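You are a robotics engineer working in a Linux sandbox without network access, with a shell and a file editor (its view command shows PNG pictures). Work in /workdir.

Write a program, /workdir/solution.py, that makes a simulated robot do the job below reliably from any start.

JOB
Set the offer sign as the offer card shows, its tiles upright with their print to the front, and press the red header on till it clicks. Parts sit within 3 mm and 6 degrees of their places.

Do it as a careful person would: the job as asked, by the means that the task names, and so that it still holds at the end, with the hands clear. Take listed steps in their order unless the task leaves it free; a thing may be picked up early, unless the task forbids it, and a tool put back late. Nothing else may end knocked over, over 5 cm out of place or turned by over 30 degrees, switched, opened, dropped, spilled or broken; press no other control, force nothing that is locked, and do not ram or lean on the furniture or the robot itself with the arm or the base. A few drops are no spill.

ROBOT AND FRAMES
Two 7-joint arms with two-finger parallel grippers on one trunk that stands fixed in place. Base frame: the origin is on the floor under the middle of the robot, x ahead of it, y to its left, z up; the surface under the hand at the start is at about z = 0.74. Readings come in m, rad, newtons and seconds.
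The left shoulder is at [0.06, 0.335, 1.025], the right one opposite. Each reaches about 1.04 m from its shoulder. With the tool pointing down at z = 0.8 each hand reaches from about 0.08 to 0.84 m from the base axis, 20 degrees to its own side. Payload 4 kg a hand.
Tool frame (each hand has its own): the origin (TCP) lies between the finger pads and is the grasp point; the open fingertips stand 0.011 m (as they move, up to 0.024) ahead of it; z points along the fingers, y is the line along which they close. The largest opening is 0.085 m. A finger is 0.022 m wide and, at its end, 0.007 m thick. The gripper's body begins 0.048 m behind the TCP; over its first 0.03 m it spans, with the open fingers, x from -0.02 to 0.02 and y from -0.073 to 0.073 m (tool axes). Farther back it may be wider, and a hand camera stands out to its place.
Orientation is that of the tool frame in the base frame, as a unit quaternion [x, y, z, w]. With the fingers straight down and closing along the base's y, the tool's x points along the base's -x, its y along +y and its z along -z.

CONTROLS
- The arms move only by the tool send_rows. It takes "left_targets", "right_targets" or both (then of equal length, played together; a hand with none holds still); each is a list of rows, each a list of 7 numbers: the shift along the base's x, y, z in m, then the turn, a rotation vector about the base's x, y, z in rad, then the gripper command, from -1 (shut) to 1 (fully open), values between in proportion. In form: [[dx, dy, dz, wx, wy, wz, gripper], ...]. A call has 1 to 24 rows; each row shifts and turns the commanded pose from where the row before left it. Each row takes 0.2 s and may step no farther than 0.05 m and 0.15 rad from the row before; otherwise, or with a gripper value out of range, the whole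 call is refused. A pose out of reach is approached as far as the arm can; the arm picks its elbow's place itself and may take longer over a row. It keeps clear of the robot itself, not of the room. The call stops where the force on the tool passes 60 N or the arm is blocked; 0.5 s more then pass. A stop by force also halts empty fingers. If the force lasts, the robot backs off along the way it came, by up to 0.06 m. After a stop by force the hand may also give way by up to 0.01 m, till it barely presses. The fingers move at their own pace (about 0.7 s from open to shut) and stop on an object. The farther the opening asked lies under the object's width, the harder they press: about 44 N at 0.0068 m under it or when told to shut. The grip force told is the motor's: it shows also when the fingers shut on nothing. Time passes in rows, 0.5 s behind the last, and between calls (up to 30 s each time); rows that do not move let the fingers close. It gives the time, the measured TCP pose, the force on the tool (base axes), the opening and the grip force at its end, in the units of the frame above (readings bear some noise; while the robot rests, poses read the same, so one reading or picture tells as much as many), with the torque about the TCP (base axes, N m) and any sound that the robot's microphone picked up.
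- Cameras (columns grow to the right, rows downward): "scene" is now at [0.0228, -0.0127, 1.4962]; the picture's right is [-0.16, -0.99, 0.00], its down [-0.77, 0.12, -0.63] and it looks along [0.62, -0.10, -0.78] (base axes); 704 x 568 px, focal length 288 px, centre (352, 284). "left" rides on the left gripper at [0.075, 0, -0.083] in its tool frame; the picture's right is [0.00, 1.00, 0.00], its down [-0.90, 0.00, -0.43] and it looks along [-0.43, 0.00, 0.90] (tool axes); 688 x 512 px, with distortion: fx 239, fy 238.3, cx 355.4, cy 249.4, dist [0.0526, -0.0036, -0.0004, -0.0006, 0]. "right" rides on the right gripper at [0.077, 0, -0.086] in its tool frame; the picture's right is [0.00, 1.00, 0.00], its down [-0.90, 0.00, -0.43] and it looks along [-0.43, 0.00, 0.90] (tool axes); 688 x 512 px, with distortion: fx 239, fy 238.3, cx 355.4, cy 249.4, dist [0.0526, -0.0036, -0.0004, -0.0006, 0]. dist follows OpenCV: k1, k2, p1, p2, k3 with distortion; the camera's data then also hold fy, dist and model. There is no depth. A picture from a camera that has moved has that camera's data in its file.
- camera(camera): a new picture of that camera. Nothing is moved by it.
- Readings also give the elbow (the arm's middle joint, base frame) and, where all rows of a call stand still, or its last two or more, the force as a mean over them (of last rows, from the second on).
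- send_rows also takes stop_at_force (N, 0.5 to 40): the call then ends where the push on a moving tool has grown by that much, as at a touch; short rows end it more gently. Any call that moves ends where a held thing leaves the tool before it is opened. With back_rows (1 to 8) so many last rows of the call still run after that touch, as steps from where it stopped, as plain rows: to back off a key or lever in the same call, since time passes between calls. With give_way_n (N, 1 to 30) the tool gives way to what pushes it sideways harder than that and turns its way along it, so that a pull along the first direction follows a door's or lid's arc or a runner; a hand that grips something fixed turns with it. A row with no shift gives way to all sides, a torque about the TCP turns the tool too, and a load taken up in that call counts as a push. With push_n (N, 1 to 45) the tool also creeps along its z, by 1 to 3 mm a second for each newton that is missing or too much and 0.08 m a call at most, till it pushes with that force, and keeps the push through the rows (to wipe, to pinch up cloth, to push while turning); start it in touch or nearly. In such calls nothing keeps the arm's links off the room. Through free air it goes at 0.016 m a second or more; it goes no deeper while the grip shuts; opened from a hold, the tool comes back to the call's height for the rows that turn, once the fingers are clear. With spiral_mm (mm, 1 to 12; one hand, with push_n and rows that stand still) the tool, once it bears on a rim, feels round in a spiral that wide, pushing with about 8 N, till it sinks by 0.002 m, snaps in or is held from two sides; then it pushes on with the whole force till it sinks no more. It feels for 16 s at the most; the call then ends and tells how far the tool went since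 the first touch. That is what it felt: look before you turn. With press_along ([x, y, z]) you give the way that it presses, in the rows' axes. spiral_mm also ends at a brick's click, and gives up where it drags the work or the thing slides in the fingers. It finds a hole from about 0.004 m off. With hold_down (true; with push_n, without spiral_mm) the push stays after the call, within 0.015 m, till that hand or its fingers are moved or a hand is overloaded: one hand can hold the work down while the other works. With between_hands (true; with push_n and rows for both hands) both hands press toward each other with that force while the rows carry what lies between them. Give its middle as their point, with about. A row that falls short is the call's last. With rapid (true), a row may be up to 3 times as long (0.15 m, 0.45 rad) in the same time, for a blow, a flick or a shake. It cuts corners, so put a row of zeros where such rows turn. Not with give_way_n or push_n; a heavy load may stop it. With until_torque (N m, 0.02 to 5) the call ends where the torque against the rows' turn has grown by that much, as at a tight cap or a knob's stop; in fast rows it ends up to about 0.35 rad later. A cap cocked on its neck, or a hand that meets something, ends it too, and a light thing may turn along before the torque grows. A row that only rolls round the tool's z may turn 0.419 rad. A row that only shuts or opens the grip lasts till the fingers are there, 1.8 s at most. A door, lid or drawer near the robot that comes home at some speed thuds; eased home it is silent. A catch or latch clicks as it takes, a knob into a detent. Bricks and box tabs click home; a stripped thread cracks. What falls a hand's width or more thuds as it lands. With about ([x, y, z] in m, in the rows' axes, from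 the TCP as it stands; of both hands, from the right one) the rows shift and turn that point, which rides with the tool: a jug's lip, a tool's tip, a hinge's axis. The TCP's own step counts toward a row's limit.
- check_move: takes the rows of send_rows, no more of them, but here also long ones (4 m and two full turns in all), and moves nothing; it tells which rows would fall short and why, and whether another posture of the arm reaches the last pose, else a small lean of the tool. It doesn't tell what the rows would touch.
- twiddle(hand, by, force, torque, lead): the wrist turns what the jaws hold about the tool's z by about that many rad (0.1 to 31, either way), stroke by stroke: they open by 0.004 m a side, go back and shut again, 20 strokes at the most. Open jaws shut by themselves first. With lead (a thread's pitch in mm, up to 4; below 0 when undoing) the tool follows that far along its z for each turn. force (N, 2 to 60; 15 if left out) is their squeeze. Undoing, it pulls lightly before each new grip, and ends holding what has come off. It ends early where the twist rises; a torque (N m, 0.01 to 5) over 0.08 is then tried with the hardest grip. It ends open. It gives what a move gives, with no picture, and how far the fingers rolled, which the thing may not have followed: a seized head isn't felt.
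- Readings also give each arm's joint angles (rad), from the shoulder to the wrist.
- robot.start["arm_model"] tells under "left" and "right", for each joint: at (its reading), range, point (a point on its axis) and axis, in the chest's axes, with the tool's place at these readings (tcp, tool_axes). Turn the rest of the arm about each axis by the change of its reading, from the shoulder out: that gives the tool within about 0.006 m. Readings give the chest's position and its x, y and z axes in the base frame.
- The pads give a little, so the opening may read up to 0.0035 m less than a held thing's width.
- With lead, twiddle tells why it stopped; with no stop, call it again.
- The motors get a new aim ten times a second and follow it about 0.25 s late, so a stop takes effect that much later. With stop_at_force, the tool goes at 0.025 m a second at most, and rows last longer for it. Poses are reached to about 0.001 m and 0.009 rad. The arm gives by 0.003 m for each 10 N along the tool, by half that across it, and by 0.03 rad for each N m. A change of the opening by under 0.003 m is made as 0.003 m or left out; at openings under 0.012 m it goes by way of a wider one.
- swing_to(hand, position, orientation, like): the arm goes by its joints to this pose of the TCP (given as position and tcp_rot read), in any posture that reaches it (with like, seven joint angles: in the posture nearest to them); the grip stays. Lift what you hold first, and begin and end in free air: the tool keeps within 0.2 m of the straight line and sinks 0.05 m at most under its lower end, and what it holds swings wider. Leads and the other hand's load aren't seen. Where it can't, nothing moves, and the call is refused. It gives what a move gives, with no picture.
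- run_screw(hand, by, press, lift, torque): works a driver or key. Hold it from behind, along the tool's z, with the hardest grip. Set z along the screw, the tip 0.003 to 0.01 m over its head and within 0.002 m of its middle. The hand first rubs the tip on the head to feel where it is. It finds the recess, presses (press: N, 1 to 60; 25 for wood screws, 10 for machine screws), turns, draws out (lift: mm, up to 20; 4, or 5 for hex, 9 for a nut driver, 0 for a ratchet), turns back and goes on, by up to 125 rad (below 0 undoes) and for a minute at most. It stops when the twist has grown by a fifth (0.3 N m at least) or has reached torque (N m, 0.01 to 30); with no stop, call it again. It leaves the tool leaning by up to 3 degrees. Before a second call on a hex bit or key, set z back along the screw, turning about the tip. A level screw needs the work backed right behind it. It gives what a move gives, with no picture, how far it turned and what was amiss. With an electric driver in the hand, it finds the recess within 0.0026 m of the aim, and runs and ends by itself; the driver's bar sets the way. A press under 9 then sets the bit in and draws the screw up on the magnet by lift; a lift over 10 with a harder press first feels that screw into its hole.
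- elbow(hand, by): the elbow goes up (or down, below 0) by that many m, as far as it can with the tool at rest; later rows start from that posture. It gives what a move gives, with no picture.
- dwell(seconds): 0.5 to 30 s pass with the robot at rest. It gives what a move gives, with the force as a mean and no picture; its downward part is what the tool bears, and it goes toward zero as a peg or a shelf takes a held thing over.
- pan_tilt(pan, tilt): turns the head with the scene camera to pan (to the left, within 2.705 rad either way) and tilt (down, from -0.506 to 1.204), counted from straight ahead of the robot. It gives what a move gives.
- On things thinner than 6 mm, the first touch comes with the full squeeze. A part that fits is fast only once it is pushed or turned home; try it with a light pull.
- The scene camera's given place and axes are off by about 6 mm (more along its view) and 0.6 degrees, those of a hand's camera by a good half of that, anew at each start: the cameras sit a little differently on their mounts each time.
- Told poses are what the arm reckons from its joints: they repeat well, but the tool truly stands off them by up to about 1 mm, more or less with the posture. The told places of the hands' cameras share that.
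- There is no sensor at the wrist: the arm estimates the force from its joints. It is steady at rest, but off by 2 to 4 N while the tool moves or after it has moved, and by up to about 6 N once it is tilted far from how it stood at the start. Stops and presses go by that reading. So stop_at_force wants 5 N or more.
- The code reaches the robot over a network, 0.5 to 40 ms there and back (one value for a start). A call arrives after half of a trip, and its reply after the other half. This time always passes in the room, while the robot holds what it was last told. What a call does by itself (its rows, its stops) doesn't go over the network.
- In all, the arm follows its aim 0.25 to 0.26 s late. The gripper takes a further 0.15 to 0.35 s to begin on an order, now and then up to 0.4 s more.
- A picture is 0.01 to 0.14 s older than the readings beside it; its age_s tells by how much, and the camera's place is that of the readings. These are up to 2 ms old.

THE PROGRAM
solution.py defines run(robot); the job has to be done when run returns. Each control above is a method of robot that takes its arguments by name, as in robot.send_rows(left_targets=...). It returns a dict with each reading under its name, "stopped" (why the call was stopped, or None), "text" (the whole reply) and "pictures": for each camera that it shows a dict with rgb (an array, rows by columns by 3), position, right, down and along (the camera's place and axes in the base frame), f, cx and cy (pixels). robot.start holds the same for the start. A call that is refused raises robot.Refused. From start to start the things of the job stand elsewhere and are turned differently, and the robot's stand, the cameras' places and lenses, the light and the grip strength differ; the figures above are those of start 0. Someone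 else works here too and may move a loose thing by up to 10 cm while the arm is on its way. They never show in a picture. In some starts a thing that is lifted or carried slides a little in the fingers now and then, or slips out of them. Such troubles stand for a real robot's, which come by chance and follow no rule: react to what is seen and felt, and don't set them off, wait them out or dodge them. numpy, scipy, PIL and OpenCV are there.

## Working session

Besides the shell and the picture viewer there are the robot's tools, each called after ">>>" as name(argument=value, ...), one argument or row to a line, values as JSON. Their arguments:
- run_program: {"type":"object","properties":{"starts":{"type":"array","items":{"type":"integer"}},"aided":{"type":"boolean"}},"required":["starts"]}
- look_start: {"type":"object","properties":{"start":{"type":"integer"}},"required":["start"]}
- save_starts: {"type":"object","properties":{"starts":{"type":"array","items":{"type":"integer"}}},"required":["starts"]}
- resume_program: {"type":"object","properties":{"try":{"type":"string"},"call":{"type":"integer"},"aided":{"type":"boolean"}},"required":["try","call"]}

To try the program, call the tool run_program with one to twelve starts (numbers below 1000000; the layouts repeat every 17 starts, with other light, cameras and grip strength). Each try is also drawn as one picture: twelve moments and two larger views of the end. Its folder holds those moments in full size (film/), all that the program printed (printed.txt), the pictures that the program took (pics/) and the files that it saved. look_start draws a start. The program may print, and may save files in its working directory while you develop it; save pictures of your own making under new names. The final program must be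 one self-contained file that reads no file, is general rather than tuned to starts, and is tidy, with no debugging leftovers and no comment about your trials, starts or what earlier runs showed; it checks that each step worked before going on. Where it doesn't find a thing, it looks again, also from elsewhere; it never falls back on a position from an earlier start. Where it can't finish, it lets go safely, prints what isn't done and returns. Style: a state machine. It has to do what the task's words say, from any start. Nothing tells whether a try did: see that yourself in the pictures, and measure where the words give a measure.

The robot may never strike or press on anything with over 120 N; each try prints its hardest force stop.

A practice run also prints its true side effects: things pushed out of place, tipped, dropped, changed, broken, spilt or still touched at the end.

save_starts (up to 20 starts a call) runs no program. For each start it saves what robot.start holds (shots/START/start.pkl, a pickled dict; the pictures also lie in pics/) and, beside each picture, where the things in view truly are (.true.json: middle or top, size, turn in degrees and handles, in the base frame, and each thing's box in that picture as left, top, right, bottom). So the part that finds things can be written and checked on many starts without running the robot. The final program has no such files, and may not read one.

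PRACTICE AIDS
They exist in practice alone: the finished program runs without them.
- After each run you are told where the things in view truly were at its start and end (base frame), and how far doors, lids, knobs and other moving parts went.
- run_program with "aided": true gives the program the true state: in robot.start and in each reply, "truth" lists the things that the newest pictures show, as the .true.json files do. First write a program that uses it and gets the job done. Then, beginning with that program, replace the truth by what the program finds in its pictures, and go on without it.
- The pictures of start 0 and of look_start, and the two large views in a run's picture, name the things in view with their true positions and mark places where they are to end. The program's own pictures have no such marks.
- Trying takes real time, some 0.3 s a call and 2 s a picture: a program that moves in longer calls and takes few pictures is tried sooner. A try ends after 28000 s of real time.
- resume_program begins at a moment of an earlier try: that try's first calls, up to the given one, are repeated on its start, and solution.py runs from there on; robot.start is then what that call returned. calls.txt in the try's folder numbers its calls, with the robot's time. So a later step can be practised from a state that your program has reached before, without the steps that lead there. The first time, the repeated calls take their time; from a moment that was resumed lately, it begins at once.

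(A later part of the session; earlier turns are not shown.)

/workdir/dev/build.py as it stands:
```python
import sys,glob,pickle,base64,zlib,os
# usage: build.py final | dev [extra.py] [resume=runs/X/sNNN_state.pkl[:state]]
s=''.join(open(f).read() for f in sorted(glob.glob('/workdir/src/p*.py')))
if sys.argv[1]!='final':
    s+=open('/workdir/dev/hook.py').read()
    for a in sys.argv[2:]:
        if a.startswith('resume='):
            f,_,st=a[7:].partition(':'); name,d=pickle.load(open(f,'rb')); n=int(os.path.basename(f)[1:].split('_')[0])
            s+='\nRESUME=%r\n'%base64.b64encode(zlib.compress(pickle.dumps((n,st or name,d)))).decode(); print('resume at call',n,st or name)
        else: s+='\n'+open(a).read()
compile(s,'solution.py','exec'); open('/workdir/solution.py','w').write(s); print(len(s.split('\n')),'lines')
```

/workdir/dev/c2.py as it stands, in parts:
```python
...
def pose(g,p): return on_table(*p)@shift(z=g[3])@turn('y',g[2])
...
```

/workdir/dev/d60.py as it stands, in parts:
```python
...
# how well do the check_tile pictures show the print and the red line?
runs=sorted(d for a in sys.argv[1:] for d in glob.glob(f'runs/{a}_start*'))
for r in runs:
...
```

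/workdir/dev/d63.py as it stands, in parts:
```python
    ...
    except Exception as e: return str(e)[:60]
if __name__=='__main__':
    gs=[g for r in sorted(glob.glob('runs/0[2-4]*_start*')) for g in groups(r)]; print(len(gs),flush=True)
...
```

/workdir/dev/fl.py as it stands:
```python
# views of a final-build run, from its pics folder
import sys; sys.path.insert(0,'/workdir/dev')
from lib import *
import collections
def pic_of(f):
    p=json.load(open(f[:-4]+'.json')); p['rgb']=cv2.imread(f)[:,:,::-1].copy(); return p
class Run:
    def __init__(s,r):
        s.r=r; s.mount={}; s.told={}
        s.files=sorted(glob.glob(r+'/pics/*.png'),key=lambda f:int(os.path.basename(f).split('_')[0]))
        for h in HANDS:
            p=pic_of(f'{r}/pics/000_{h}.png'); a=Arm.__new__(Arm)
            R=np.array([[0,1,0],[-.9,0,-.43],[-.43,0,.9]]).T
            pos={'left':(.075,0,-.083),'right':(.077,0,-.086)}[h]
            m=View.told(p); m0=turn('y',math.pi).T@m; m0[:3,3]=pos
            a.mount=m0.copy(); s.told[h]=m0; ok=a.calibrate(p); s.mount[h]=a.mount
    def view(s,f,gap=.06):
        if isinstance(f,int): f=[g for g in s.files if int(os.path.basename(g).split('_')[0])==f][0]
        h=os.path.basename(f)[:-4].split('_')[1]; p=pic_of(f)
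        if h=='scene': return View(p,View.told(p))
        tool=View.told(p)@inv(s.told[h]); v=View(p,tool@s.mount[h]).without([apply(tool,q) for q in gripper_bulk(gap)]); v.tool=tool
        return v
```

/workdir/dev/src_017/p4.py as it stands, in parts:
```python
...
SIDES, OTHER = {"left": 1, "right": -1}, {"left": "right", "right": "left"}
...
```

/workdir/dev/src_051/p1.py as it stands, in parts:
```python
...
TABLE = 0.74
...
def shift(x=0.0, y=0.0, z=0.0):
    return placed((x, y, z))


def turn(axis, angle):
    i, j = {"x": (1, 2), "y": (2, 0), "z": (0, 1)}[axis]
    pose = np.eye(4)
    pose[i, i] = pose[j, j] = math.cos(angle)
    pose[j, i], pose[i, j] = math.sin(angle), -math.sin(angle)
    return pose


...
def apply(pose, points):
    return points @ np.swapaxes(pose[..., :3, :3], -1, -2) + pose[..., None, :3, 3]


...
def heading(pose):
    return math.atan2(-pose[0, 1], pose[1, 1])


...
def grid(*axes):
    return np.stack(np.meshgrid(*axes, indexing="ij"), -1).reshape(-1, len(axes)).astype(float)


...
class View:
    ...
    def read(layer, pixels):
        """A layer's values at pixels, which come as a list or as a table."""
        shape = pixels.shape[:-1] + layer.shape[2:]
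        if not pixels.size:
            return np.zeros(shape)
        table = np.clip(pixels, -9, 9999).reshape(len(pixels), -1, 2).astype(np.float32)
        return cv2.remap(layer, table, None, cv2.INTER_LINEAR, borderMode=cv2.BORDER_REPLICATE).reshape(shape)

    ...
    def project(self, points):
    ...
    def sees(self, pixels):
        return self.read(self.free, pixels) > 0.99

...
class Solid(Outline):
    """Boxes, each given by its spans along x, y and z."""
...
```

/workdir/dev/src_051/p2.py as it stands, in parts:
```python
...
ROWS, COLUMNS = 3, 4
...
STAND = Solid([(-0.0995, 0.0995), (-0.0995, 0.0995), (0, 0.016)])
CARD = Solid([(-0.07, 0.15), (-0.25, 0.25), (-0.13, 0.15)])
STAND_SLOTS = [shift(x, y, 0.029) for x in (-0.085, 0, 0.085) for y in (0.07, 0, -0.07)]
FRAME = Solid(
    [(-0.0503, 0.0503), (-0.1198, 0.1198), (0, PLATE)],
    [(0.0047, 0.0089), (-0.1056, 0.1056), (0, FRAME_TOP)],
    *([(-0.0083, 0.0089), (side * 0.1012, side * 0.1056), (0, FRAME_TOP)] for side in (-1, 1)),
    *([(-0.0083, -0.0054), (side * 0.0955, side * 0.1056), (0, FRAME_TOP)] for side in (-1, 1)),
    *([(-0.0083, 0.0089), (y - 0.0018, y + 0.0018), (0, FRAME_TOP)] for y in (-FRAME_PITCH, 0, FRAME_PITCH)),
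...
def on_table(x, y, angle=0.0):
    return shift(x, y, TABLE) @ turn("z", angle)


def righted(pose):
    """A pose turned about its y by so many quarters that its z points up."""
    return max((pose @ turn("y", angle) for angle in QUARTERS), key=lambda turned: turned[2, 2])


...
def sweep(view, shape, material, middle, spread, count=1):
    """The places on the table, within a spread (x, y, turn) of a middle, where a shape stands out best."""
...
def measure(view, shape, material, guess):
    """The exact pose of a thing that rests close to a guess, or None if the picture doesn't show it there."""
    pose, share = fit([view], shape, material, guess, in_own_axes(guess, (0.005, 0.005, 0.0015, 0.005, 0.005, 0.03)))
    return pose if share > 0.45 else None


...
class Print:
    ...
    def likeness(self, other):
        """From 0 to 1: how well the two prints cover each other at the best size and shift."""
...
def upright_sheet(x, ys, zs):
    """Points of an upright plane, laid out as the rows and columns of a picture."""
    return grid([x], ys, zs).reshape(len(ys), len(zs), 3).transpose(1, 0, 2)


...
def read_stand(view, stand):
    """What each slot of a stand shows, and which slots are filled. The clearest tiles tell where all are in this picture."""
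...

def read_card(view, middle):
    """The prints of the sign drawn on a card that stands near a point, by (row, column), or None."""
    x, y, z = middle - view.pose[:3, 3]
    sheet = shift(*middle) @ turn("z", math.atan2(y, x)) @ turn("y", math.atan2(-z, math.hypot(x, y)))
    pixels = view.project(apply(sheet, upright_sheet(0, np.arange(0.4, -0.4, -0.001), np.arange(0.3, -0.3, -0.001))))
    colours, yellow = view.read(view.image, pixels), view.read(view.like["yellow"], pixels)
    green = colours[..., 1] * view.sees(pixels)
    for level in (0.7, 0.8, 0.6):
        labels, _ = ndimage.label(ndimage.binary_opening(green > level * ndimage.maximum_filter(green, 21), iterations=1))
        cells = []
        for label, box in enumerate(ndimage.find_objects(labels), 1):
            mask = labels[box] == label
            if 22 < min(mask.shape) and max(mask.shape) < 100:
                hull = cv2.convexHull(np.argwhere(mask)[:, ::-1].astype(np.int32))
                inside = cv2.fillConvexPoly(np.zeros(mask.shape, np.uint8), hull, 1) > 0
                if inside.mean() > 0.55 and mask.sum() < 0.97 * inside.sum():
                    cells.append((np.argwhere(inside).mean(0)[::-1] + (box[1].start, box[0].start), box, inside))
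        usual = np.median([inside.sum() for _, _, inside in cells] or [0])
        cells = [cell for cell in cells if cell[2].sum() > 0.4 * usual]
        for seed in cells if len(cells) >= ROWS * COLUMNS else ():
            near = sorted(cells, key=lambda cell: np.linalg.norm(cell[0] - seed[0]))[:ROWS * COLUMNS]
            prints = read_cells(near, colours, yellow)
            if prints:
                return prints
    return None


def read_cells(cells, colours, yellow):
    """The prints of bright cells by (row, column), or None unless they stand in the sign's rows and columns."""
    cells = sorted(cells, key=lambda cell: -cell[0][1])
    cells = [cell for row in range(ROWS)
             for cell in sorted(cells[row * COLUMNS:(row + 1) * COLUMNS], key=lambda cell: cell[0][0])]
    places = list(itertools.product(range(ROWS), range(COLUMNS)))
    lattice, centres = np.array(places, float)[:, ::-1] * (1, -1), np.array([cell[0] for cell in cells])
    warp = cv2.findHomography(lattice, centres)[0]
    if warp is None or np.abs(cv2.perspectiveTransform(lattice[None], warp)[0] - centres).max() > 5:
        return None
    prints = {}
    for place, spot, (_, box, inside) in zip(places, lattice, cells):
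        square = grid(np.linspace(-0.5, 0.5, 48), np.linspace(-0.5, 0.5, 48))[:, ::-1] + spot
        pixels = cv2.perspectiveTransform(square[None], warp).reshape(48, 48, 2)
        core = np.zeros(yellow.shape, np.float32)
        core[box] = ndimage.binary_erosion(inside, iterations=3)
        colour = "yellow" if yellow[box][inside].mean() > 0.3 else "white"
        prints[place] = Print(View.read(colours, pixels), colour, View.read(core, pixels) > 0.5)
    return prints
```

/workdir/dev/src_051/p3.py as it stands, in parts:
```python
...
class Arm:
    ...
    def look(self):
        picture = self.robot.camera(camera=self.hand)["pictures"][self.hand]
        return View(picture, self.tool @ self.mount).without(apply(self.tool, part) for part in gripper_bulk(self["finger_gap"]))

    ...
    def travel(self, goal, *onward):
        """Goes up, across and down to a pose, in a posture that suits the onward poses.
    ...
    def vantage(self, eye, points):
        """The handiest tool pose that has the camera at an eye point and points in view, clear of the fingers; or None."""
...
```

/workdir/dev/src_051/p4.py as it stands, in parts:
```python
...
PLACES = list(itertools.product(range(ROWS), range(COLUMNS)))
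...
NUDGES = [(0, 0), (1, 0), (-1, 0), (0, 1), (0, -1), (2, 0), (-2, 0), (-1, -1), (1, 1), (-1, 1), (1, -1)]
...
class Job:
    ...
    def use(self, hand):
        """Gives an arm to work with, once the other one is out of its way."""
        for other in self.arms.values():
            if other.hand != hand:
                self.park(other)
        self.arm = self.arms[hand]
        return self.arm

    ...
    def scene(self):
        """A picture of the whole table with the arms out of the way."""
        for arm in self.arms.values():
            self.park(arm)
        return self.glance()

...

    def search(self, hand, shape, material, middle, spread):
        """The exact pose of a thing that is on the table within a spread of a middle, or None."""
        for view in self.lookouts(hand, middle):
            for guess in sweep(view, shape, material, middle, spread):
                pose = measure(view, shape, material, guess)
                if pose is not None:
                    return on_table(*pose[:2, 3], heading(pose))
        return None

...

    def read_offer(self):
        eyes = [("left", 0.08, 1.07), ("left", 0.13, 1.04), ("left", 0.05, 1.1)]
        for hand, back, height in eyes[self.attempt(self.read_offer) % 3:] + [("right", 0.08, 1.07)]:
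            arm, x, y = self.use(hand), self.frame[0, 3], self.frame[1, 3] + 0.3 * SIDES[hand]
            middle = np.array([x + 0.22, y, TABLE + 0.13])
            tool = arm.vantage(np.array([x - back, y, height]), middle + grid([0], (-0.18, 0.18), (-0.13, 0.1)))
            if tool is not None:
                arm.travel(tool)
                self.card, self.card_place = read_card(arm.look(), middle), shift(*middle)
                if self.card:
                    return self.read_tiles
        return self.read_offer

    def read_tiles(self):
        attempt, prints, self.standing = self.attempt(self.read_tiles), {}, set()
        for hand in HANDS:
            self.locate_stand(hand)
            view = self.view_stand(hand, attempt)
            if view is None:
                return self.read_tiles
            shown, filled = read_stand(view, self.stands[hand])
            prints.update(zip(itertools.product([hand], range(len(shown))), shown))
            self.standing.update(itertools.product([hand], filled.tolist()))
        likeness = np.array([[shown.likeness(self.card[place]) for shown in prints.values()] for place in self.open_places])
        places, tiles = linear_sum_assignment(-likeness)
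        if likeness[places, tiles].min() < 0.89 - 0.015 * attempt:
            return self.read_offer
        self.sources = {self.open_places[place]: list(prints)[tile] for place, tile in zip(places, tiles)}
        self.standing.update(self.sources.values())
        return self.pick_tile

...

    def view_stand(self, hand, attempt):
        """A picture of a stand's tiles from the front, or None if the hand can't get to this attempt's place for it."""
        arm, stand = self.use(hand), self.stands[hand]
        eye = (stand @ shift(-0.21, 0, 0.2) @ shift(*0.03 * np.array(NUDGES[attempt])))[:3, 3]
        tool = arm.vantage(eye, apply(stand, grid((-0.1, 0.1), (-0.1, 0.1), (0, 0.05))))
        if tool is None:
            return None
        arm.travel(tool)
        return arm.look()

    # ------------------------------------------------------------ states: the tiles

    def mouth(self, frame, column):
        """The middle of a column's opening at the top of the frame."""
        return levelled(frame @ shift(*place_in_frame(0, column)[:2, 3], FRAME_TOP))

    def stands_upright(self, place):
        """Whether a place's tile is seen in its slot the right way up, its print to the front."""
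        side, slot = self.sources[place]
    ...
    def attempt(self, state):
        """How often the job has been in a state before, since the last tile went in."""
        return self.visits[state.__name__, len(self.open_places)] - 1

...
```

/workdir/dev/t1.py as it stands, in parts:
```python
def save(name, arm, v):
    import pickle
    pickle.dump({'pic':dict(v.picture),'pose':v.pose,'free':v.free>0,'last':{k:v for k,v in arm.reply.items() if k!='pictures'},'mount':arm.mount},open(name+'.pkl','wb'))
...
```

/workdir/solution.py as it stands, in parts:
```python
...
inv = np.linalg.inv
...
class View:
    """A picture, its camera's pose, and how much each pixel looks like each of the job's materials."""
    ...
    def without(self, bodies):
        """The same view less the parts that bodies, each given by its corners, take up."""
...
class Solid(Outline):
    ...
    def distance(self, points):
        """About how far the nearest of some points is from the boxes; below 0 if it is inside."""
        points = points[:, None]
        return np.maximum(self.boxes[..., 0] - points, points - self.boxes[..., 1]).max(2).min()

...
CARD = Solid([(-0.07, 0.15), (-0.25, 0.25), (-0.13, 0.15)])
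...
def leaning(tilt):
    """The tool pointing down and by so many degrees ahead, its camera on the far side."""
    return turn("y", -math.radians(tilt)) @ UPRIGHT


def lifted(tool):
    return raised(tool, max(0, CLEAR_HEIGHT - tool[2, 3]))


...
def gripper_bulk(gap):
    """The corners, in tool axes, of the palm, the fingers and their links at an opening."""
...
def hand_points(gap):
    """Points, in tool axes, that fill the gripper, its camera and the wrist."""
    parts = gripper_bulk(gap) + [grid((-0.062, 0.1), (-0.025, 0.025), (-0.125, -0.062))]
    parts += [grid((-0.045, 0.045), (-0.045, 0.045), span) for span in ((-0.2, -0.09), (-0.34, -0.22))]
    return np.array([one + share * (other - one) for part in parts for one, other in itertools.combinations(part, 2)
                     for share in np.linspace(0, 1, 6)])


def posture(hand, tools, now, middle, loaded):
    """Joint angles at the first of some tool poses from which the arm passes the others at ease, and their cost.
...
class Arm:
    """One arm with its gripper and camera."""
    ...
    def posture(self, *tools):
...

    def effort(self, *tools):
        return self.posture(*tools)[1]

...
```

View /workdir/pics/a.png

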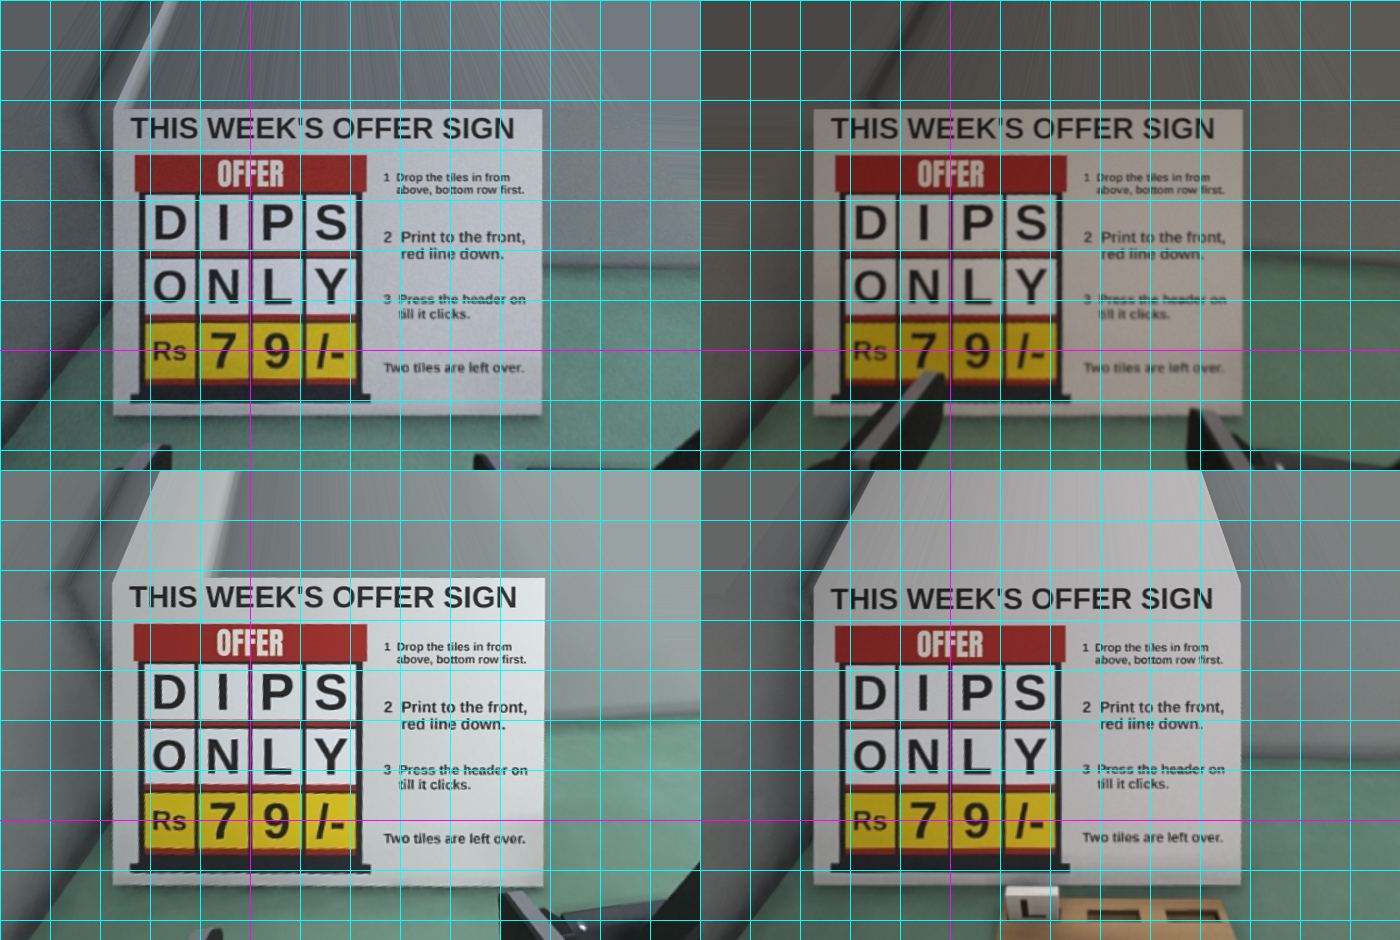

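```bash
cd /workdir && python3 - <<'E'
import re
def sub(f,a,b):
    s=open(f).read(); assert s.count(a)==1,(f,a,s.count(a)); open(f,'w').write(s.replace(a,b))
import glob
def anyf(a,b):
    fs=[f for f in sorted(glob.glob('src/p*.py')) if a in open(f).read()]; assert len(fs)==1,(a,fs); sub(fs[0],a,b)
anyf('CARD = Solid([(-0.07, 0.15), (-0.25, 0.25), (-0.13, 0.15)])\n',
     'CARD = Solid([(0, 0.2), (-0.292, 0.137), (-0.07, 0.24)])\nDRAWN_TILES = grid([0], (-0.11, 0.11), (-0.04, 0.16))\n')
anyf('''def righted(pose):
''','''def card_at(x, y, angle=0.0):
    """The card, which leans back; its origin is the middle of the bottom row of the tiles drawn on it."""
    return on_table(x, y, angle) @ shift(z=0.057) @ turn("y", math.radians(30))


def righted(pose):
''')
s=open('src/p2.py').read()
a=s.index('def read_card(view, middle):'); b=s.index('    places = list(itertools.product(range(ROWS), range(COLUMNS)))\n    lattice')
new='''def read_card(view, expected):
    """The prints of the sign drawn on a card that stands about where expected, by (row, column), and its pose; or None."""
    sheet = apply(expected, upright_sheet(0, np.arange(0.35, -0.35, -0.001), np.arange(0.35, -0.25, -0.001)))
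    pixels = view.project(sheet)
    colours, yellow = view.read(view.image, pixels), view.read(view.like["yellow"], pixels)
    green = colours[..., 1] * view.sees(pixels)
    for level in (0.7, 0.8, 0.6):
        cells = bright_cells(green > level * ndimage.maximum_filter(green, 21))
        for seed in cells if len(cells) >= ROWS * COLUMNS else ():
            near = in_rows(sorted(cells, key=lambda cell: np.linalg.norm(cell[0] - seed[0]))[:ROWS * COLUMNS])
            prints = read_cells(near, colours, yellow)
            if prints:
                eye = view.pose[:3, 3]
                rays = view.read(sheet, np.array([near[0][0], near[COLUMNS - 1][0]])) - eye
                left, right = (eye + rays * (expected[2, 3] - eye[2]) / rays[:, 2:])[:, :2]
                return prints, card_at(*(left + right) / 2, math.atan2(right[0] - left[0], left[1] - right[1]))
    return None


def bright_cells(bright):
    """The patches of a mask that may be drawn tiles with a print: (centre, box, mask within the box) of each."""
    labels, cells = ndimage.label(ndimage.binary_opening(bright, iterations=1))[0], []
    for label, box in enumerate(ndimage.find_objects(labels), 1):
        mask = labels[box] == label
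        if 22 < min(mask.shape) and max(mask.shape) < 100:
            hull = cv2.convexHull(np.argwhere(mask)[:, ::-1].astype(np.int32))
            inside = cv2.fillConvexPoly(np.zeros(mask.shape, np.uint8), hull, 1) > 0
            if inside.mean() > 0.55 and mask.sum() < 0.97 * inside.sum():
                cells.append((np.argwhere(inside).mean(0)[::-1] + (box[1].start, box[0].start), box, inside))
    usual = np.median([inside.sum() for _, _, inside in cells] or [0])
    return [cell for cell in cells if cell[2].sum() > 0.4 * usual]


def in_rows(cells):
    """Cells in the order of the sign's places: from the bottom row up, and from left to right."""
    cells = sorted(cells, key=lambda cell: -cell[0][1])
    return [cell for row in range(ROWS)
            for cell in sorted(cells[row * COLUMNS:(row + 1) * COLUMNS], key=lambda cell: cell[0][0])]


def read_cells(cells, colours, yellow):
    """The prints of cells by (row, column), or None unless they stand in the sign's rows and columns."""
'''
open('src/p2.py','w').write(s[:a]+new+s[b:])
s=open('src/p4.py').read()
a=s.index('    def read_offer(self):'); b=s.index('    def read_tiles(self):')
s=s[:a]+'''    def read_offer(self):
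        """Looks for the card behind either stand: from afar, and then from close by, where it reads better."""
        for hand, side in SIDES.items():
            place = card_at(self.frame[0, 3] + 0.12, self.frame[1, 3] + 0.4 * side)
            prints, place = read_card(self.scene(), place) or (None, place)
            view = self.view_from(hand, place @ shift(-0.33, -0.11 * side, 0.125), apply(place, DRAWN_TILES),
                                  self.attempt(self.read_offer))
            self.card, self.card_place = view and read_card(view, place) or (prints, place)
            if self.card:
                return self.read_tiles
        return self.read_offer

'''+s[b:]
a=s.index('    def view_stand(self, hand, attempt):'); b=s.index('    # ------------------------------------------------------------ states: the tiles')
s=s[:a]+'''    def view_stand(self, hand, attempt):
        stand = self.stands[hand]
        corners = apply(stand, grid((-0.1, 0.1), (-0.1, 0.1), (0, 0.05)))
        return self.view_from(hand, stand @ shift(-0.21, 0, 0.2), corners, attempt)

'''+s[b:]
s=s.replace('''    def search(self, hand, shape''','''    def view_from(self, hand, place, points, attempt):
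        """A picture of points from near a place, another for each attempt; or None if the hand can't get there."""
        arm = self.use(hand)
        tool = arm.vantage((place @ shift(*0.03 * np.array(NUDGES[attempt])))[:3, 3], points)
        if tool is None:
            return None
        arm.travel(tool)
        return arm.look()

    def search(self, hand, shape''')
open('src/p4.py','w').write(s)
E
diff -r dev/src_051 src | head -150; nproc; ls runs | wc -l; ls runs/*/v*read_offer*.pkl | wc -l;  ls runs/*/pics/00[5-9]_scene.png | wc -l; ls runs/047_start* -d | head -3
```

```text
diff -r dev/src_051/p2.py src/p2.py
19c19,20
< CARD = Solid([(-0.07, 0.15), (-0.25, 0.25), (-0.13, 0.15)])
---
> CARD = Solid([(0, 0.2), (-0.292, 0.137), (-0.07, 0.24)])
> DRAWN_TILES = grid([0], (-0.11, 0.11), (-0.04, 0.16))
33a35,39
> def card_at(x, y, angle=0.0):
>     """The card, which leans back; its origin is the middle of the bottom row of the tiles drawn on it."""
>     return on_table(x, y, angle) @ shift(z=0.057) @ turn("y", math.radians(30))
> 
> 
289,293c295,298
< def read_card(view, middle):
<     """The prints of the sign drawn on a card that stands near a point, by (row, column), or None."""
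<     x, y, z = middle - view.pose[:3, 3]
<     sheet = shift(*middle) @ turn("z", math.atan2(y, x)) @ turn("y", math.atan2(-z, math.hypot(x, y)))
<     pixels = view.project(apply(sheet, upright_sheet(0, np.arange(0.4, -0.4, -0.001), np.arange(0.3, -0.3, -0.001))))
---
> def read_card(view, expected):
>     """The prints of the sign drawn on a card that stands about where expected, by (row, column), and its pose; or None."""
>     sheet = apply(expected, upright_sheet(0, np.arange(0.35, -0.35, -0.001), np.arange(0.35, -0.25, -0.001)))
>     pixels = view.project(sheet)
297,307c302
<         labels, _ = ndimage.label(ndimage.binary_opening(green > level * ndimage.maximum_filter(green, 21), iterations=1))
<         cells = []
<         for label, box in enumerate(ndimage.find_objects(labels), 1):
<             mask = labels[box] == label
<             if 22 < min(mask.shape) and max(mask.shape) < 100:
<                 hull = cv2.convexHull(np.argwhere(mask)[:, ::-1].astype(np.int32))
<                 inside = cv2.fillConvexPoly(np.zeros(mask.shape, np.uint8), hull, 1) > 0
<                 if inside.mean() > 0.55 and mask.sum() < 0.97 * inside.sum():
<                     cells.append((np.argwhere(inside).mean(0)[::-1] + (box[1].start, box[0].start), box, inside))
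<         usual = np.median([inside.sum() for _, _, inside in cells] or [0])
<         cells = [cell for cell in cells if cell[2].sum() > 0.4 * usual]
---
>         cells = bright_cells(green > level * ndimage.maximum_filter(green, 21))
309c304
<             near = sorted(cells, key=lambda cell: np.linalg.norm(cell[0] - seed[0]))[:ROWS * COLUMNS]
---
>             near = in_rows(sorted(cells, key=lambda cell: np.linalg.norm(cell[0] - seed[0]))[:ROWS * COLUMNS])
312c307,310
<                 return prints
---
>                 eye = view.pose[:3, 3]
>                 rays = view.read(sheet, np.array([near[0][0], near[COLUMNS - 1][0]])) - eye
>                 left, right = (eye + rays * (expected[2, 3] - eye[2]) / rays[:, 2:])[:, :2]
>                 return prints, card_at(*(left + right) / 2, math.atan2(right[0] - left[0], left[1] - right[1]))
316,317c314,329
< def read_cells(cells, colours, yellow):
<     """The prints of bright cells by (row, column), or None unless they stand in the sign's rows and columns."""
---
> def bright_cells(bright):
>     """The patches of a mask that may be drawn tiles with a print: (centre, box, mask within the box) of each."""
>     labels, cells = ndimage.label(ndimage.binary_opening(bright, iterations=1))[0], []
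>     for label, box in enumerate(ndimage.find_objects(labels), 1):
>         mask = labels[box] == label
>         if 22 < min(mask.shape) and max(mask.shape) < 100:
>             hull = cv2.convexHull(np.argwhere(mask)[:, ::-1].astype(np.int32))
>             inside = cv2.fillConvexPoly(np.zeros(mask.shape, np.uint8), hull, 1) > 0
>             if inside.mean() > 0.55 and mask.sum() < 0.97 * inside.sum():
>                 cells.append((np.argwhere(inside).mean(0)[::-1] + (box[1].start, box[0].start), box, inside))
>     usual = np.median([inside.sum() for _, _, inside in cells] or [0])
>     return [cell for cell in cells if cell[2].sum() > 0.4 * usual]
> 
> 
> def in_rows(cells):
>     """Cells in the order of the sign's places: from the bottom row up, and from left to right."""
319,320c331,336
<     cells = [cell for row in range(ROWS)
<              for cell in sorted(cells[row * COLUMNS:(row + 1) * COLUMNS], key=lambda cell: cell[0][0])]
---
>     return [cell for row in range(ROWS)
>             for cell in sorted(cells[row * COLUMNS:(row + 1) * COLUMNS], key=lambda cell: cell[0][0])]
> 
> 
> def read_cells(cells, colours, yellow):
>     """The prints of cells by (row, column), or None unless they stand in the sign's rows and columns."""
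diff -r dev/src_051/p4.py src/p4.py
85a86,94
>     def view_from(self, hand, place, points, attempt):
>         """A picture of points from near a place, another for each attempt; or None if the hand can't get there."""
>         arm = self.use(hand)
>         tool = arm.vantage((place @ shift(*0.03 * np.array(NUDGES[attempt])))[:3, 3], points)
>         if tool is None:
>             return None
>         arm.travel(tool)
>         return arm.look()
> 
355,364c364,372
<         eyes = [("left", 0.08, 1.07), ("left", 0.13, 1.04), ("left", 0.05, 1.1)]
<         for hand, back, height in eyes[self.attempt(self.read_offer) % 3:] + [("right", 0.08, 1.07)]:
<             arm, x, y = self.use(hand), self.frame[0, 3], self.frame[1, 3] + 0.3 * SIDES[hand]
<             middle = np.array([x + 0.22, y, TABLE + 0.13])
<             tool = arm.vantage(np.array([x - back, y, height]), middle + grid([0], (-0.18, 0.18), (-0.13, 0.1)))
<             if tool is not None:
<                 arm.travel(tool)
<                 self.card, self.card_place = read_card(arm.look(), middle), shift(*middle)
<                 if self.card:
<                     return self.read_tiles
---
>         """Looks for the card behind either stand: from afar, and then from close by, where it reads better."""
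>         for hand, side in SIDES.items():
>             place = card_at(self.frame[0, 3] + 0.12, self.frame[1, 3] + 0.4 * side)
>             prints, place = read_card(self.scene(), place) or (None, place)
>             view = self.view_from(hand, place @ shift(-0.33, -0.11 * side, 0.125), apply(place, DRAWN_TILES),
>                                   self.attempt(self.read_offer))
>             self.card, self.card_place = view and read_card(view, place) or (prints, place)
>             if self.card:
>                 return self.read_tiles
392,399c400,402
<         """A picture of a stand's tiles from the front, or None if the hand can't get to this attempt's place for it."""
<         arm, stand = self.use(hand), self.stands[hand]
<         eye = (stand @ shift(-0.21, 0, 0.2) @ shift(*0.03 * np.array(NUDGES[attempt])))[:3, 3]
<         tool = arm.vantage(eye, apply(stand, grid((-0.1, 0.1), (-0.1, 0.1), (0, 0.05))))
<         if tool is None:
<             return None
<         arm.travel(tool)
<         return arm.look()
---
>         stand = self.stands[hand]
>         corners = apply(stand, grid((-0.1, 0.1), (-0.1, 0.1), (0, 0.05)))
>         return self.view_from(hand, stand @ shift(-0.21, 0, 0.2), corners, attempt)
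2
175
84
157
runs/047_start201
runs/047_start202
runs/047_start203
```

```bash
cd /workdir && cat > dev/c3.py <<'E'
import sys; sys.path.insert(0,'dev')
from fl import *
from multiprocessing import Pool
cv2.setNumThreads(1)
old={}
for f in sorted(glob.glob('dev/src_051/p[12].py')): exec(open(f).read(),old)
TRUE=[('right',2),('left',1),('right',4),('left',3),('right',5),('left',0),('left',6),('right',1),('left',5),('right',3),('right',0),('left',2)]
def one(r):
  try:
    R=Run(r); sv=R.view(R.files[3]); hv=R.view(R.files[5],.085)
    fr=sweep(sv,FRAME,'dark',on_table(.7,0),(0.22,0.33,0.4))[0]
    stands=sweep(sv,STAND,'wood',on_table(.7,0),(0.3,0.6,0.78),2)
    g=card_at(fr[0,3]+.12,fr[1,3]+.4)
    t=time.time(); far=read_card(sv,g); t=time.time()-t; wrong=read_card(sv,card_at(fr[0,3]+.12,fr[1,3]-.4))
    near=read_card(hv,far[1] if far else g); near0=read_card(hv,g)
    o=old['read_card'](hv,np.array([fr[0,3]+.22,fr[1,3]+.3,TABLE+.13]))
    s=f'{r[5:]} far {far is not None} near {near is not None} {near0 is not None} old {o is not None} right {wrong is not None} t {t:.1f}'
    if far and near: s+=f' d {(1000*(near[1]-far[1])[:2,3]).round()} {math.degrees(heading(near[1])-heading(far[1])):.1f} at {(near[1]-fr)[:2,3].round(3)}'
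    prints={}
    for h,k in (('left',6),('right',8)):
        st=[q for q in stands if SIDES[h]*(q[1,3]-fr[1,3])>0][0]; v=R.view(R.files[k],.085)
        st=measure(v,STAND,'wood',sweep(v,STAND,'wood',st,(.135,.135,.65))[0]); st=on_table(*st[:2,3],heading(st))
        sh,_=read_stand(R.view(R.files[k+1],.085),st); prints.update({(h,i):p for i,p in enumerate(sh)})
    for name,c in (('old',o),('near',near and near[0]),('far',far and far[0])):
        if c:
            L=np.array([[p.likeness(c[pl]) for p in prints.values()] for pl in PLACES]); a,b=linear_sum_assignment(-L)
            ok=[list(prints)[i] for i in b]==TRUE; M=L.copy(); M[a,b]=0
            s+=f' | {name} {"ok" if ok else "WRONG"} {L[a,b].min():.3f} gap {(L[a,b]-M.max(1)).min():.3f}'
    return s
  except Exception as e: return (s if 's' in dir() else r)+' EXC '+repr(e)[:50]
if __name__=='__main__':
    with Pool(2) as p:
        for s in p.imap(one,sorted(d for a in sys.argv[1:] for d in glob.glob(f'runs/{a}_start*'))): print(s,flush=True)
E
OMP_NUM_THREADS=1 timeout 570 python3 dev/c3.py 047 051 052
```

```text
047_start201 far True near True True old True right False t 0.1 d [ 4. -6.] 1.1 at [0.096 0.42 ] | old ok 0.949 gap 0.052 | near ok 0.950 gap 0.052 | far ok 0.835 gap 0.045
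047_start202 far True near True True old True right False t 0.1 d [-12. -11.] 0.7 at [0.153 0.421] | old ok 0.945 gap 0.049 | near ok 0.942 gap 0.048 | far ok 0.925 gap 0.051
047_start203 far True near True True old True right False t 0.1 d [ 9. -2.] -0.6 at [0.159 0.412] | old ok 0.932 gap 0.050 | near ok 0.954 gap 0.047 | far ok 0.839 gap 0.054
047_start204 far True near True True old True right False t 0.0 d [ 4. -1.] -0.6 at [0.164 0.414] | old ok 0.955 gap 0.053 | near ok 0.951 gap 0.058 | far ok 0.898 gap 0.038
047_start205 far True near True True old True right False t 0.1 d [3. 5.] -0.2 at [0.126 0.431] | old ok 0.931 gap 0.048 | near ok 0.949 gap 0.048 | far ok 0.878 gap 0.002
047_start206 far True near True True old True right False t 0.1 d [-6.  7.] 0.7 at [0.141 0.438] | old ok 0.954 gap 0.057 | near ok 0.957 gap 0.058 | far ok 0.942 gap 0.050
051_start401 far True near True True old True right False t 0.1 d [ -2. -13.] -0.4 at [0.119 0.36 ] | old ok 0.914 gap 0.040 | near ok 0.918 gap 0.042 | far ok 0.828 gap 0.020
051_start402 far True near True True old True right False t 0.1 d [-8. -7.] 1.1 at [0.095 0.405] | old ok 0.947 gap 0.048 | near ok 0.950 gap 0.047 | far ok 0.885 gap 0.042
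051_start403 far True near True True old True right False t 0.1 d [ 7. -6.] -0.1 at [0.148 0.355] | old ok 0.942 gap 0.053 | near ok 0.946 gap 0.053 | far ok 0.819 gap 0.036
051_start404 far True near True True old True right False t 0.1 d [-4. -9.] -0.1 at [0.139 0.406] | old ok 0.946 gap 0.045 | near ok 0.941 gap 0.046 | far ok 0.790 gap 0.035
051_start405 far True near True True old True right False t 0.1 d [-8.  1.] 0.2 at [0.086 0.428] | old ok 0.959 gap 0.050 | near ok 0.946 gap 0.049 | far ok 0.907 gap 0.021
051_start406 far True near True True old True right False t 0.1 d [-18.  -3.] 0.7 at [0.15  0.431] | old ok 0.936 gap 0.050 | near ok 0.944 gap 0.045 | far ok 0.839 gap 0.047
052_start407 far True near True True old True right False t 0.1 d [ 5. 13.] 0.2 at [0.161 0.425] | old ok 0.941 gap 0.039 | near ok 0.948 gap 0.035 | far ok 0.927 gap 0.023
052_start408 far True near True True old True right False t 0.1 d [-5. -9.] 0.3 at [0.169 0.41 ] | old ok 0.941 gap 0.040 | near ok 0.936 gap 0.048 | far ok 0.906 gap 0.051
052_start409 far True near True True old True right False t 0.0 d [-15.  -3.] -0.1 at [0.114 0.424] | old ok 0.911 gap 0.034 | near ok 0.916 gap 0.043 | far ok 0.829 gap 0.037
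052_start410 far True near True True old True right False t 0.1 d [19. 13.] -0.7 at [0.156 0.443] | old ok 0.929 gap 0.036 | near ok 0.948 gap 0.038 | far ok 0.882 gap 0.055
052_start411 far True near False False old False right False t 0.1 EXC IndexError('list index out of range')
052_start412 far True near True True old True right False t 0.1 d [ -2. -10.] 0.7 at [0.165 0.413] | old ok 0.954 gap 0.047 | near ok 0.955 gap 0.048 | far ok 0.914 gap 0.047
052_start413 far True near True True old True right False t 0.1 d [20.  1.] 0.4 at [0.163 0.397] | old ok 0.947 gap 0.038 | near ok 0.943 gap 0.046 | far ok 0.868 gap 0.052
052_start414 far True near True True old True right False t 0.1 d [-14.  16.] 3.4 at [0.145 0.416] | old ok 0.933 gap 0.041 | near ok 0.933 gap 0.038 | far ok 0.571 gap 0.025
052_start415 far True near True True old True right False t 0.1 d [ 8. 11.] 0.0 at [0.091 0.372] | old ok 0.950 gap 0.059 | near ok 0.928 gap 0.059 | far ok 0.942 gap 0.040
052_start416 far True near True True old True right False t 0.1 d [-17.  -6.] 1.4 at [0.143 0.398] | old ok 0.948 gap 0.052 | near ok 0.951 gap 0.049 | far ok 0.891 gap 0.032
052_start417 far True near True True old True right False t 0.1 d [4. 2.] 0.4 at [0.138 0.406] | old ok 0.940 gap 0.049 | near ok 0.944 gap 0.039 | far ok 0.828 gap 0.003
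```

```bash
cd /workdir && python3 - <<'E'
import glob,os
from PIL import Image, ImageDraw
runs=[r for r in sorted(glob.glob('runs/05[12]_start*')) if not r.endswith('411')]
S=Image.new('RGB',(4*345,4*255))
for k,r in enumerate(runs):
    f=sorted(glob.glob(r+'/pics/*.png'),key=lambda p:int(os.path.basename(p).split('_')[0]))[-1]
    im=Image.open(f).convert('RGB').crop((150,20,570,330)).resize((345,255)); ImageDraw.Draw(im).text((4,240),r[-3:],fill=(255,255,0)); S.paste(im,(k%4*345,k//4*255))
S.save('pics/a.png')
E
for s in 051_start403 052_start410 052_start412 052_start413 052_start416; do ls runs/$s; ls runs/$s/pics/*.png | wc -l; done | tr '\n' ' '
```

```text
calls.txt film film.png pics printed.txt solution.py 105 calls.txt film film.png pics printed.txt solution.py 105 calls.txt film film.png pics printed.txt solution.py 110 calls.txt film film.png pics printed.txt solution.py 85 calls.txt film film.png pics printed.txt solution.py 127 
```

View /workdir/pics/a.png

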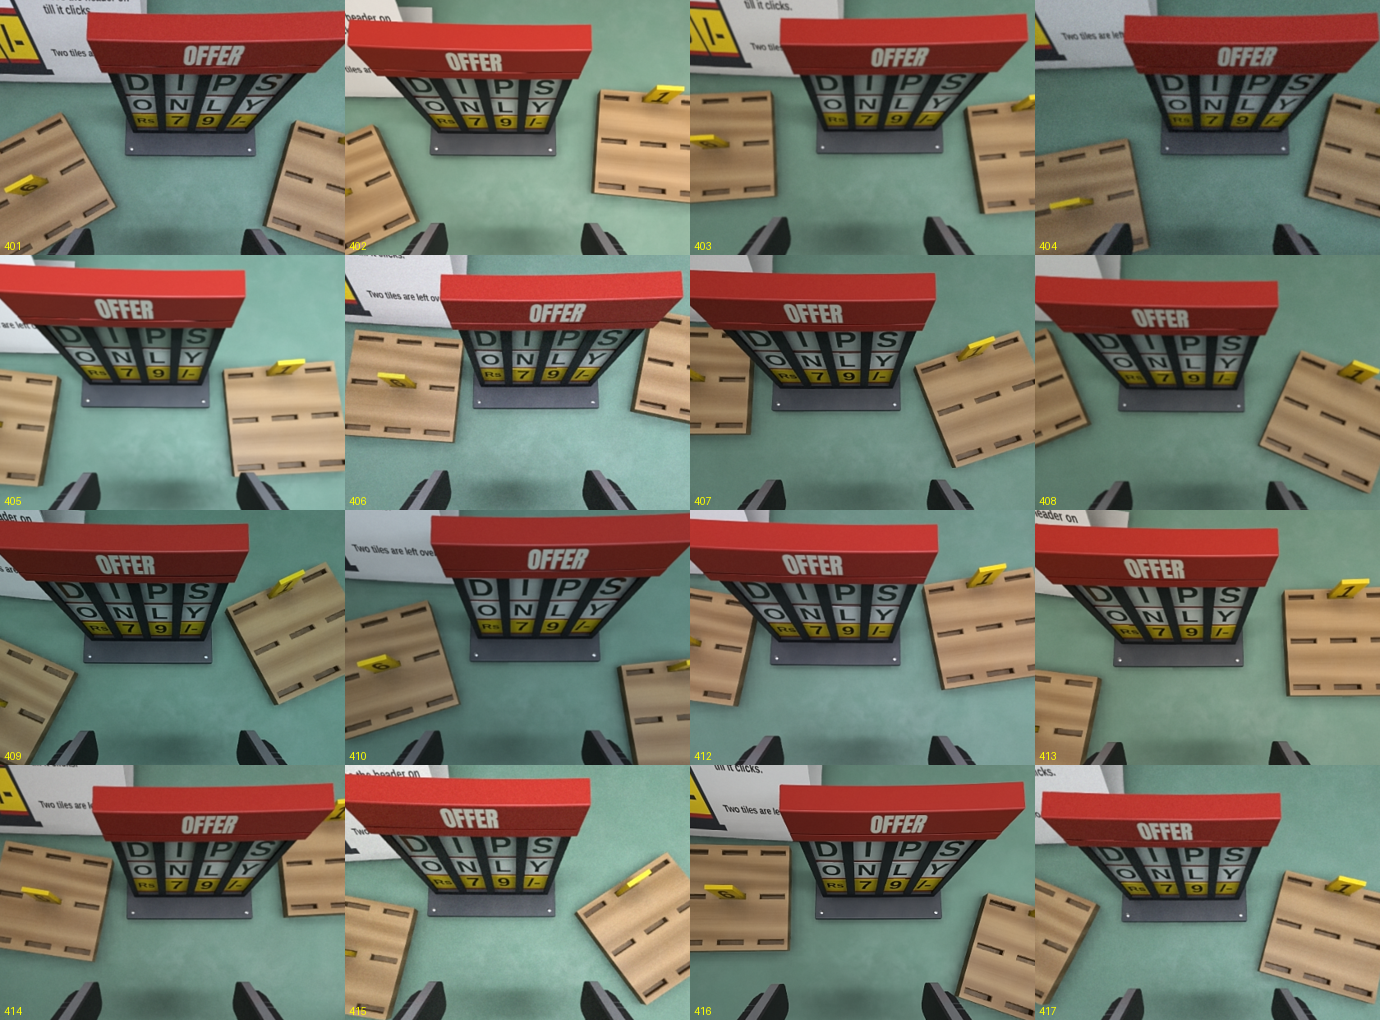

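```bash
cd /workdir && cat > dev/c4.py <<'E'
import sys; sys.path.insert(0,'dev')
from fl import *
x,fr=pickle.load(open('dev/cards.pkl','rb')); R=Run('runs/052_start411'); pic=pic_of(R.files[5])
for k,(n,f) in enumerate(fr):
    c=card_at(*x[4+3*k:7+3*k]); a=Arm.__new__(Arm); a.hand='left'; a.mount=R.mount['left']; a.middle=f[1,3]; a.width=None
    park=shift(0.45,a.middle+0.34,1.08)@leaning(25)
    a.reply={'left_joint angles':posture('left',[park],np.zeros(7),a.middle,False)[0]}
    out=[]
    for t in range(5):
        tool=a.vantage((c@shift(-0.33,-0.11,0.125)@shift(*0.03*np.array(NUDGES[t])))[:3,3],apply(c,DRAWN_TILES))
        if tool is None: out.append('None'); continue
        v=View(pic,tool@a.mount).without([apply(tool,q) for q in gripper_bulk(.085)])
        ok=v.sees(v.project(apply(c,grid([0],np.linspace(-.115,.115,30),np.linspace(-.04,.165,20))))).mean()
        out.append(f'{ok:.2f}/e{a.effort(lifted(tool),tool):.1f}/c{CARD.distance(apply(inv(c)@tool,hand_points(.085))):.2f}/z{tool[2,3]:.2f}')
    print(n,*out)
E
python3 dev/c4.py; python3 dev/build.py final; awk 'length>130' solution.py; python3 -m pyflakes solution.py 2>/dev/null | head
```

```text
401 1.00/e0.5/c0.22/z1.04 1.00/e0.6/c0.17/z1.04 1.00/e0.5/c0.25/z1.05 1.00/e0.5/c0.22/z0.96 1.00/e0.4/c0.22/z1.04
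402 1.00/e0.5/c0.22/z1.04 1.00/e0.6/c0.17/z1.04 1.00/e0.4/c0.25/z1.05 1.00/e0.5/c0.21/z1.04 1.00/e0.4/c0.22/z1.04
403 1.00/e0.5/c0.21/z0.96 1.00/e0.7/c0.17/z1.04 1.00/e0.4/c0.24/z0.98 1.00/e0.4/c0.22/z0.96 1.00/e0.5/c0.22/z1.04
404 1.00/e0.5/c0.22/z1.04 1.00/e0.6/c0.17/z1.04 1.00/e0.5/c0.24/z0.98 1.00/e0.4/c0.22/z0.96 1.00/e0.5/c0.22/z1.04
405 1.00/e0.5/c0.22/z1.04 1.00/e0.6/c0.17/z1.04 1.00/e0.4/c0.25/z1.05 1.00/e0.5/c0.21/z1.04 1.00/e0.4/c0.22/z1.04
406 1.00/e0.5/c0.21/z0.96 1.00/e0.5/c0.18/z0.95 1.00/e0.4/c0.24/z0.98 1.00/e0.4/c0.22/z0.96 1.00/e0.5/c0.22/z1.04
407 1.00/e0.5/c0.22/z1.04 1.00/e0.6/c0.17/z1.04 1.00/e0.5/c0.24/z0.98 1.00/e0.4/c0.22/z0.96 1.00/e0.5/c0.22/z1.04
408 1.00/e0.4/c0.22/z1.04 1.00/e0.6/c0.17/z1.04 1.00/e0.5/c0.25/z1.05 1.00/e0.4/c0.22/z0.96 1.00/e0.4/c0.22/z1.04
409 1.00/e0.4/c0.21/z0.96 1.00/e0.5/c0.18/z0.95 1.00/e0.4/c0.23/z0.99 1.00/e0.4/c0.21/z0.98 1.00/e0.5/c0.22/z1.04
410 1.00/e0.5/c0.21/z0.96 1.00/e0.7/c0.17/z1.04 1.00/e0.5/c0.24/z0.98 1.00/e0.4/c0.22/z0.96 1.00/e0.5/c0.22/z1.04
411 1.00/e0.4/c0.22/z1.04 1.00/e0.6/c0.17/z1.04 1.00/e0.4/c0.25/z1.05 1.00/e0.5/c0.21/z1.04 1.00/e0.4/c0.22/z1.04
412 1.00/e0.5/c0.21/z0.96 1.00/e0.7/c0.17/z1.04 1.00/e0.4/c0.24/z0.98 1.00/e0.4/c0.22/z0.96 1.00/e0.5/c0.22/z1.04
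413 1.00/e0.5/c0.21/z0.96 1.00/e0.5/c0.18/z0.95 1.00/e0.4/c0.24/z0.98 1.00/e0.4/c0.22/z0.96 1.00/e0.5/c0.22/z1.04
414 1.00/e0.4/c0.21/z0.96 1.00/e0.5/c0.18/z0.95 1.00/e0.4/c0.24/z0.98 1.00/e0.4/c0.22/z0.96 1.00/e0.5/c0.22/z1.04
415 1.00/e0.5/c0.22/z1.04 1.00/e0.6/c0.17/z1.04 1.00/e0.5/c0.25/z1.05 1.00/e0.5/c0.22/z0.96 1.00/e0.5/c0.22/z1.04
416 1.00/e0.5/c0.22/z1.04 1.00/e0.6/c0.17/z1.04 1.00/e0.5/c0.24/z0.98 1.00/e0.4/c0.22/z0.96 1.00/e0.5/c0.22/z1.04
417 1.00/e0.4/c0.22/z1.04 1.00/e0.6/c0.17/z1.04 1.00/e0.4/c0.25/z1.05 1.00/e0.5/c0.22/z0.96 1.00/e0.4/c0.22/z1.04
1758 lines
```

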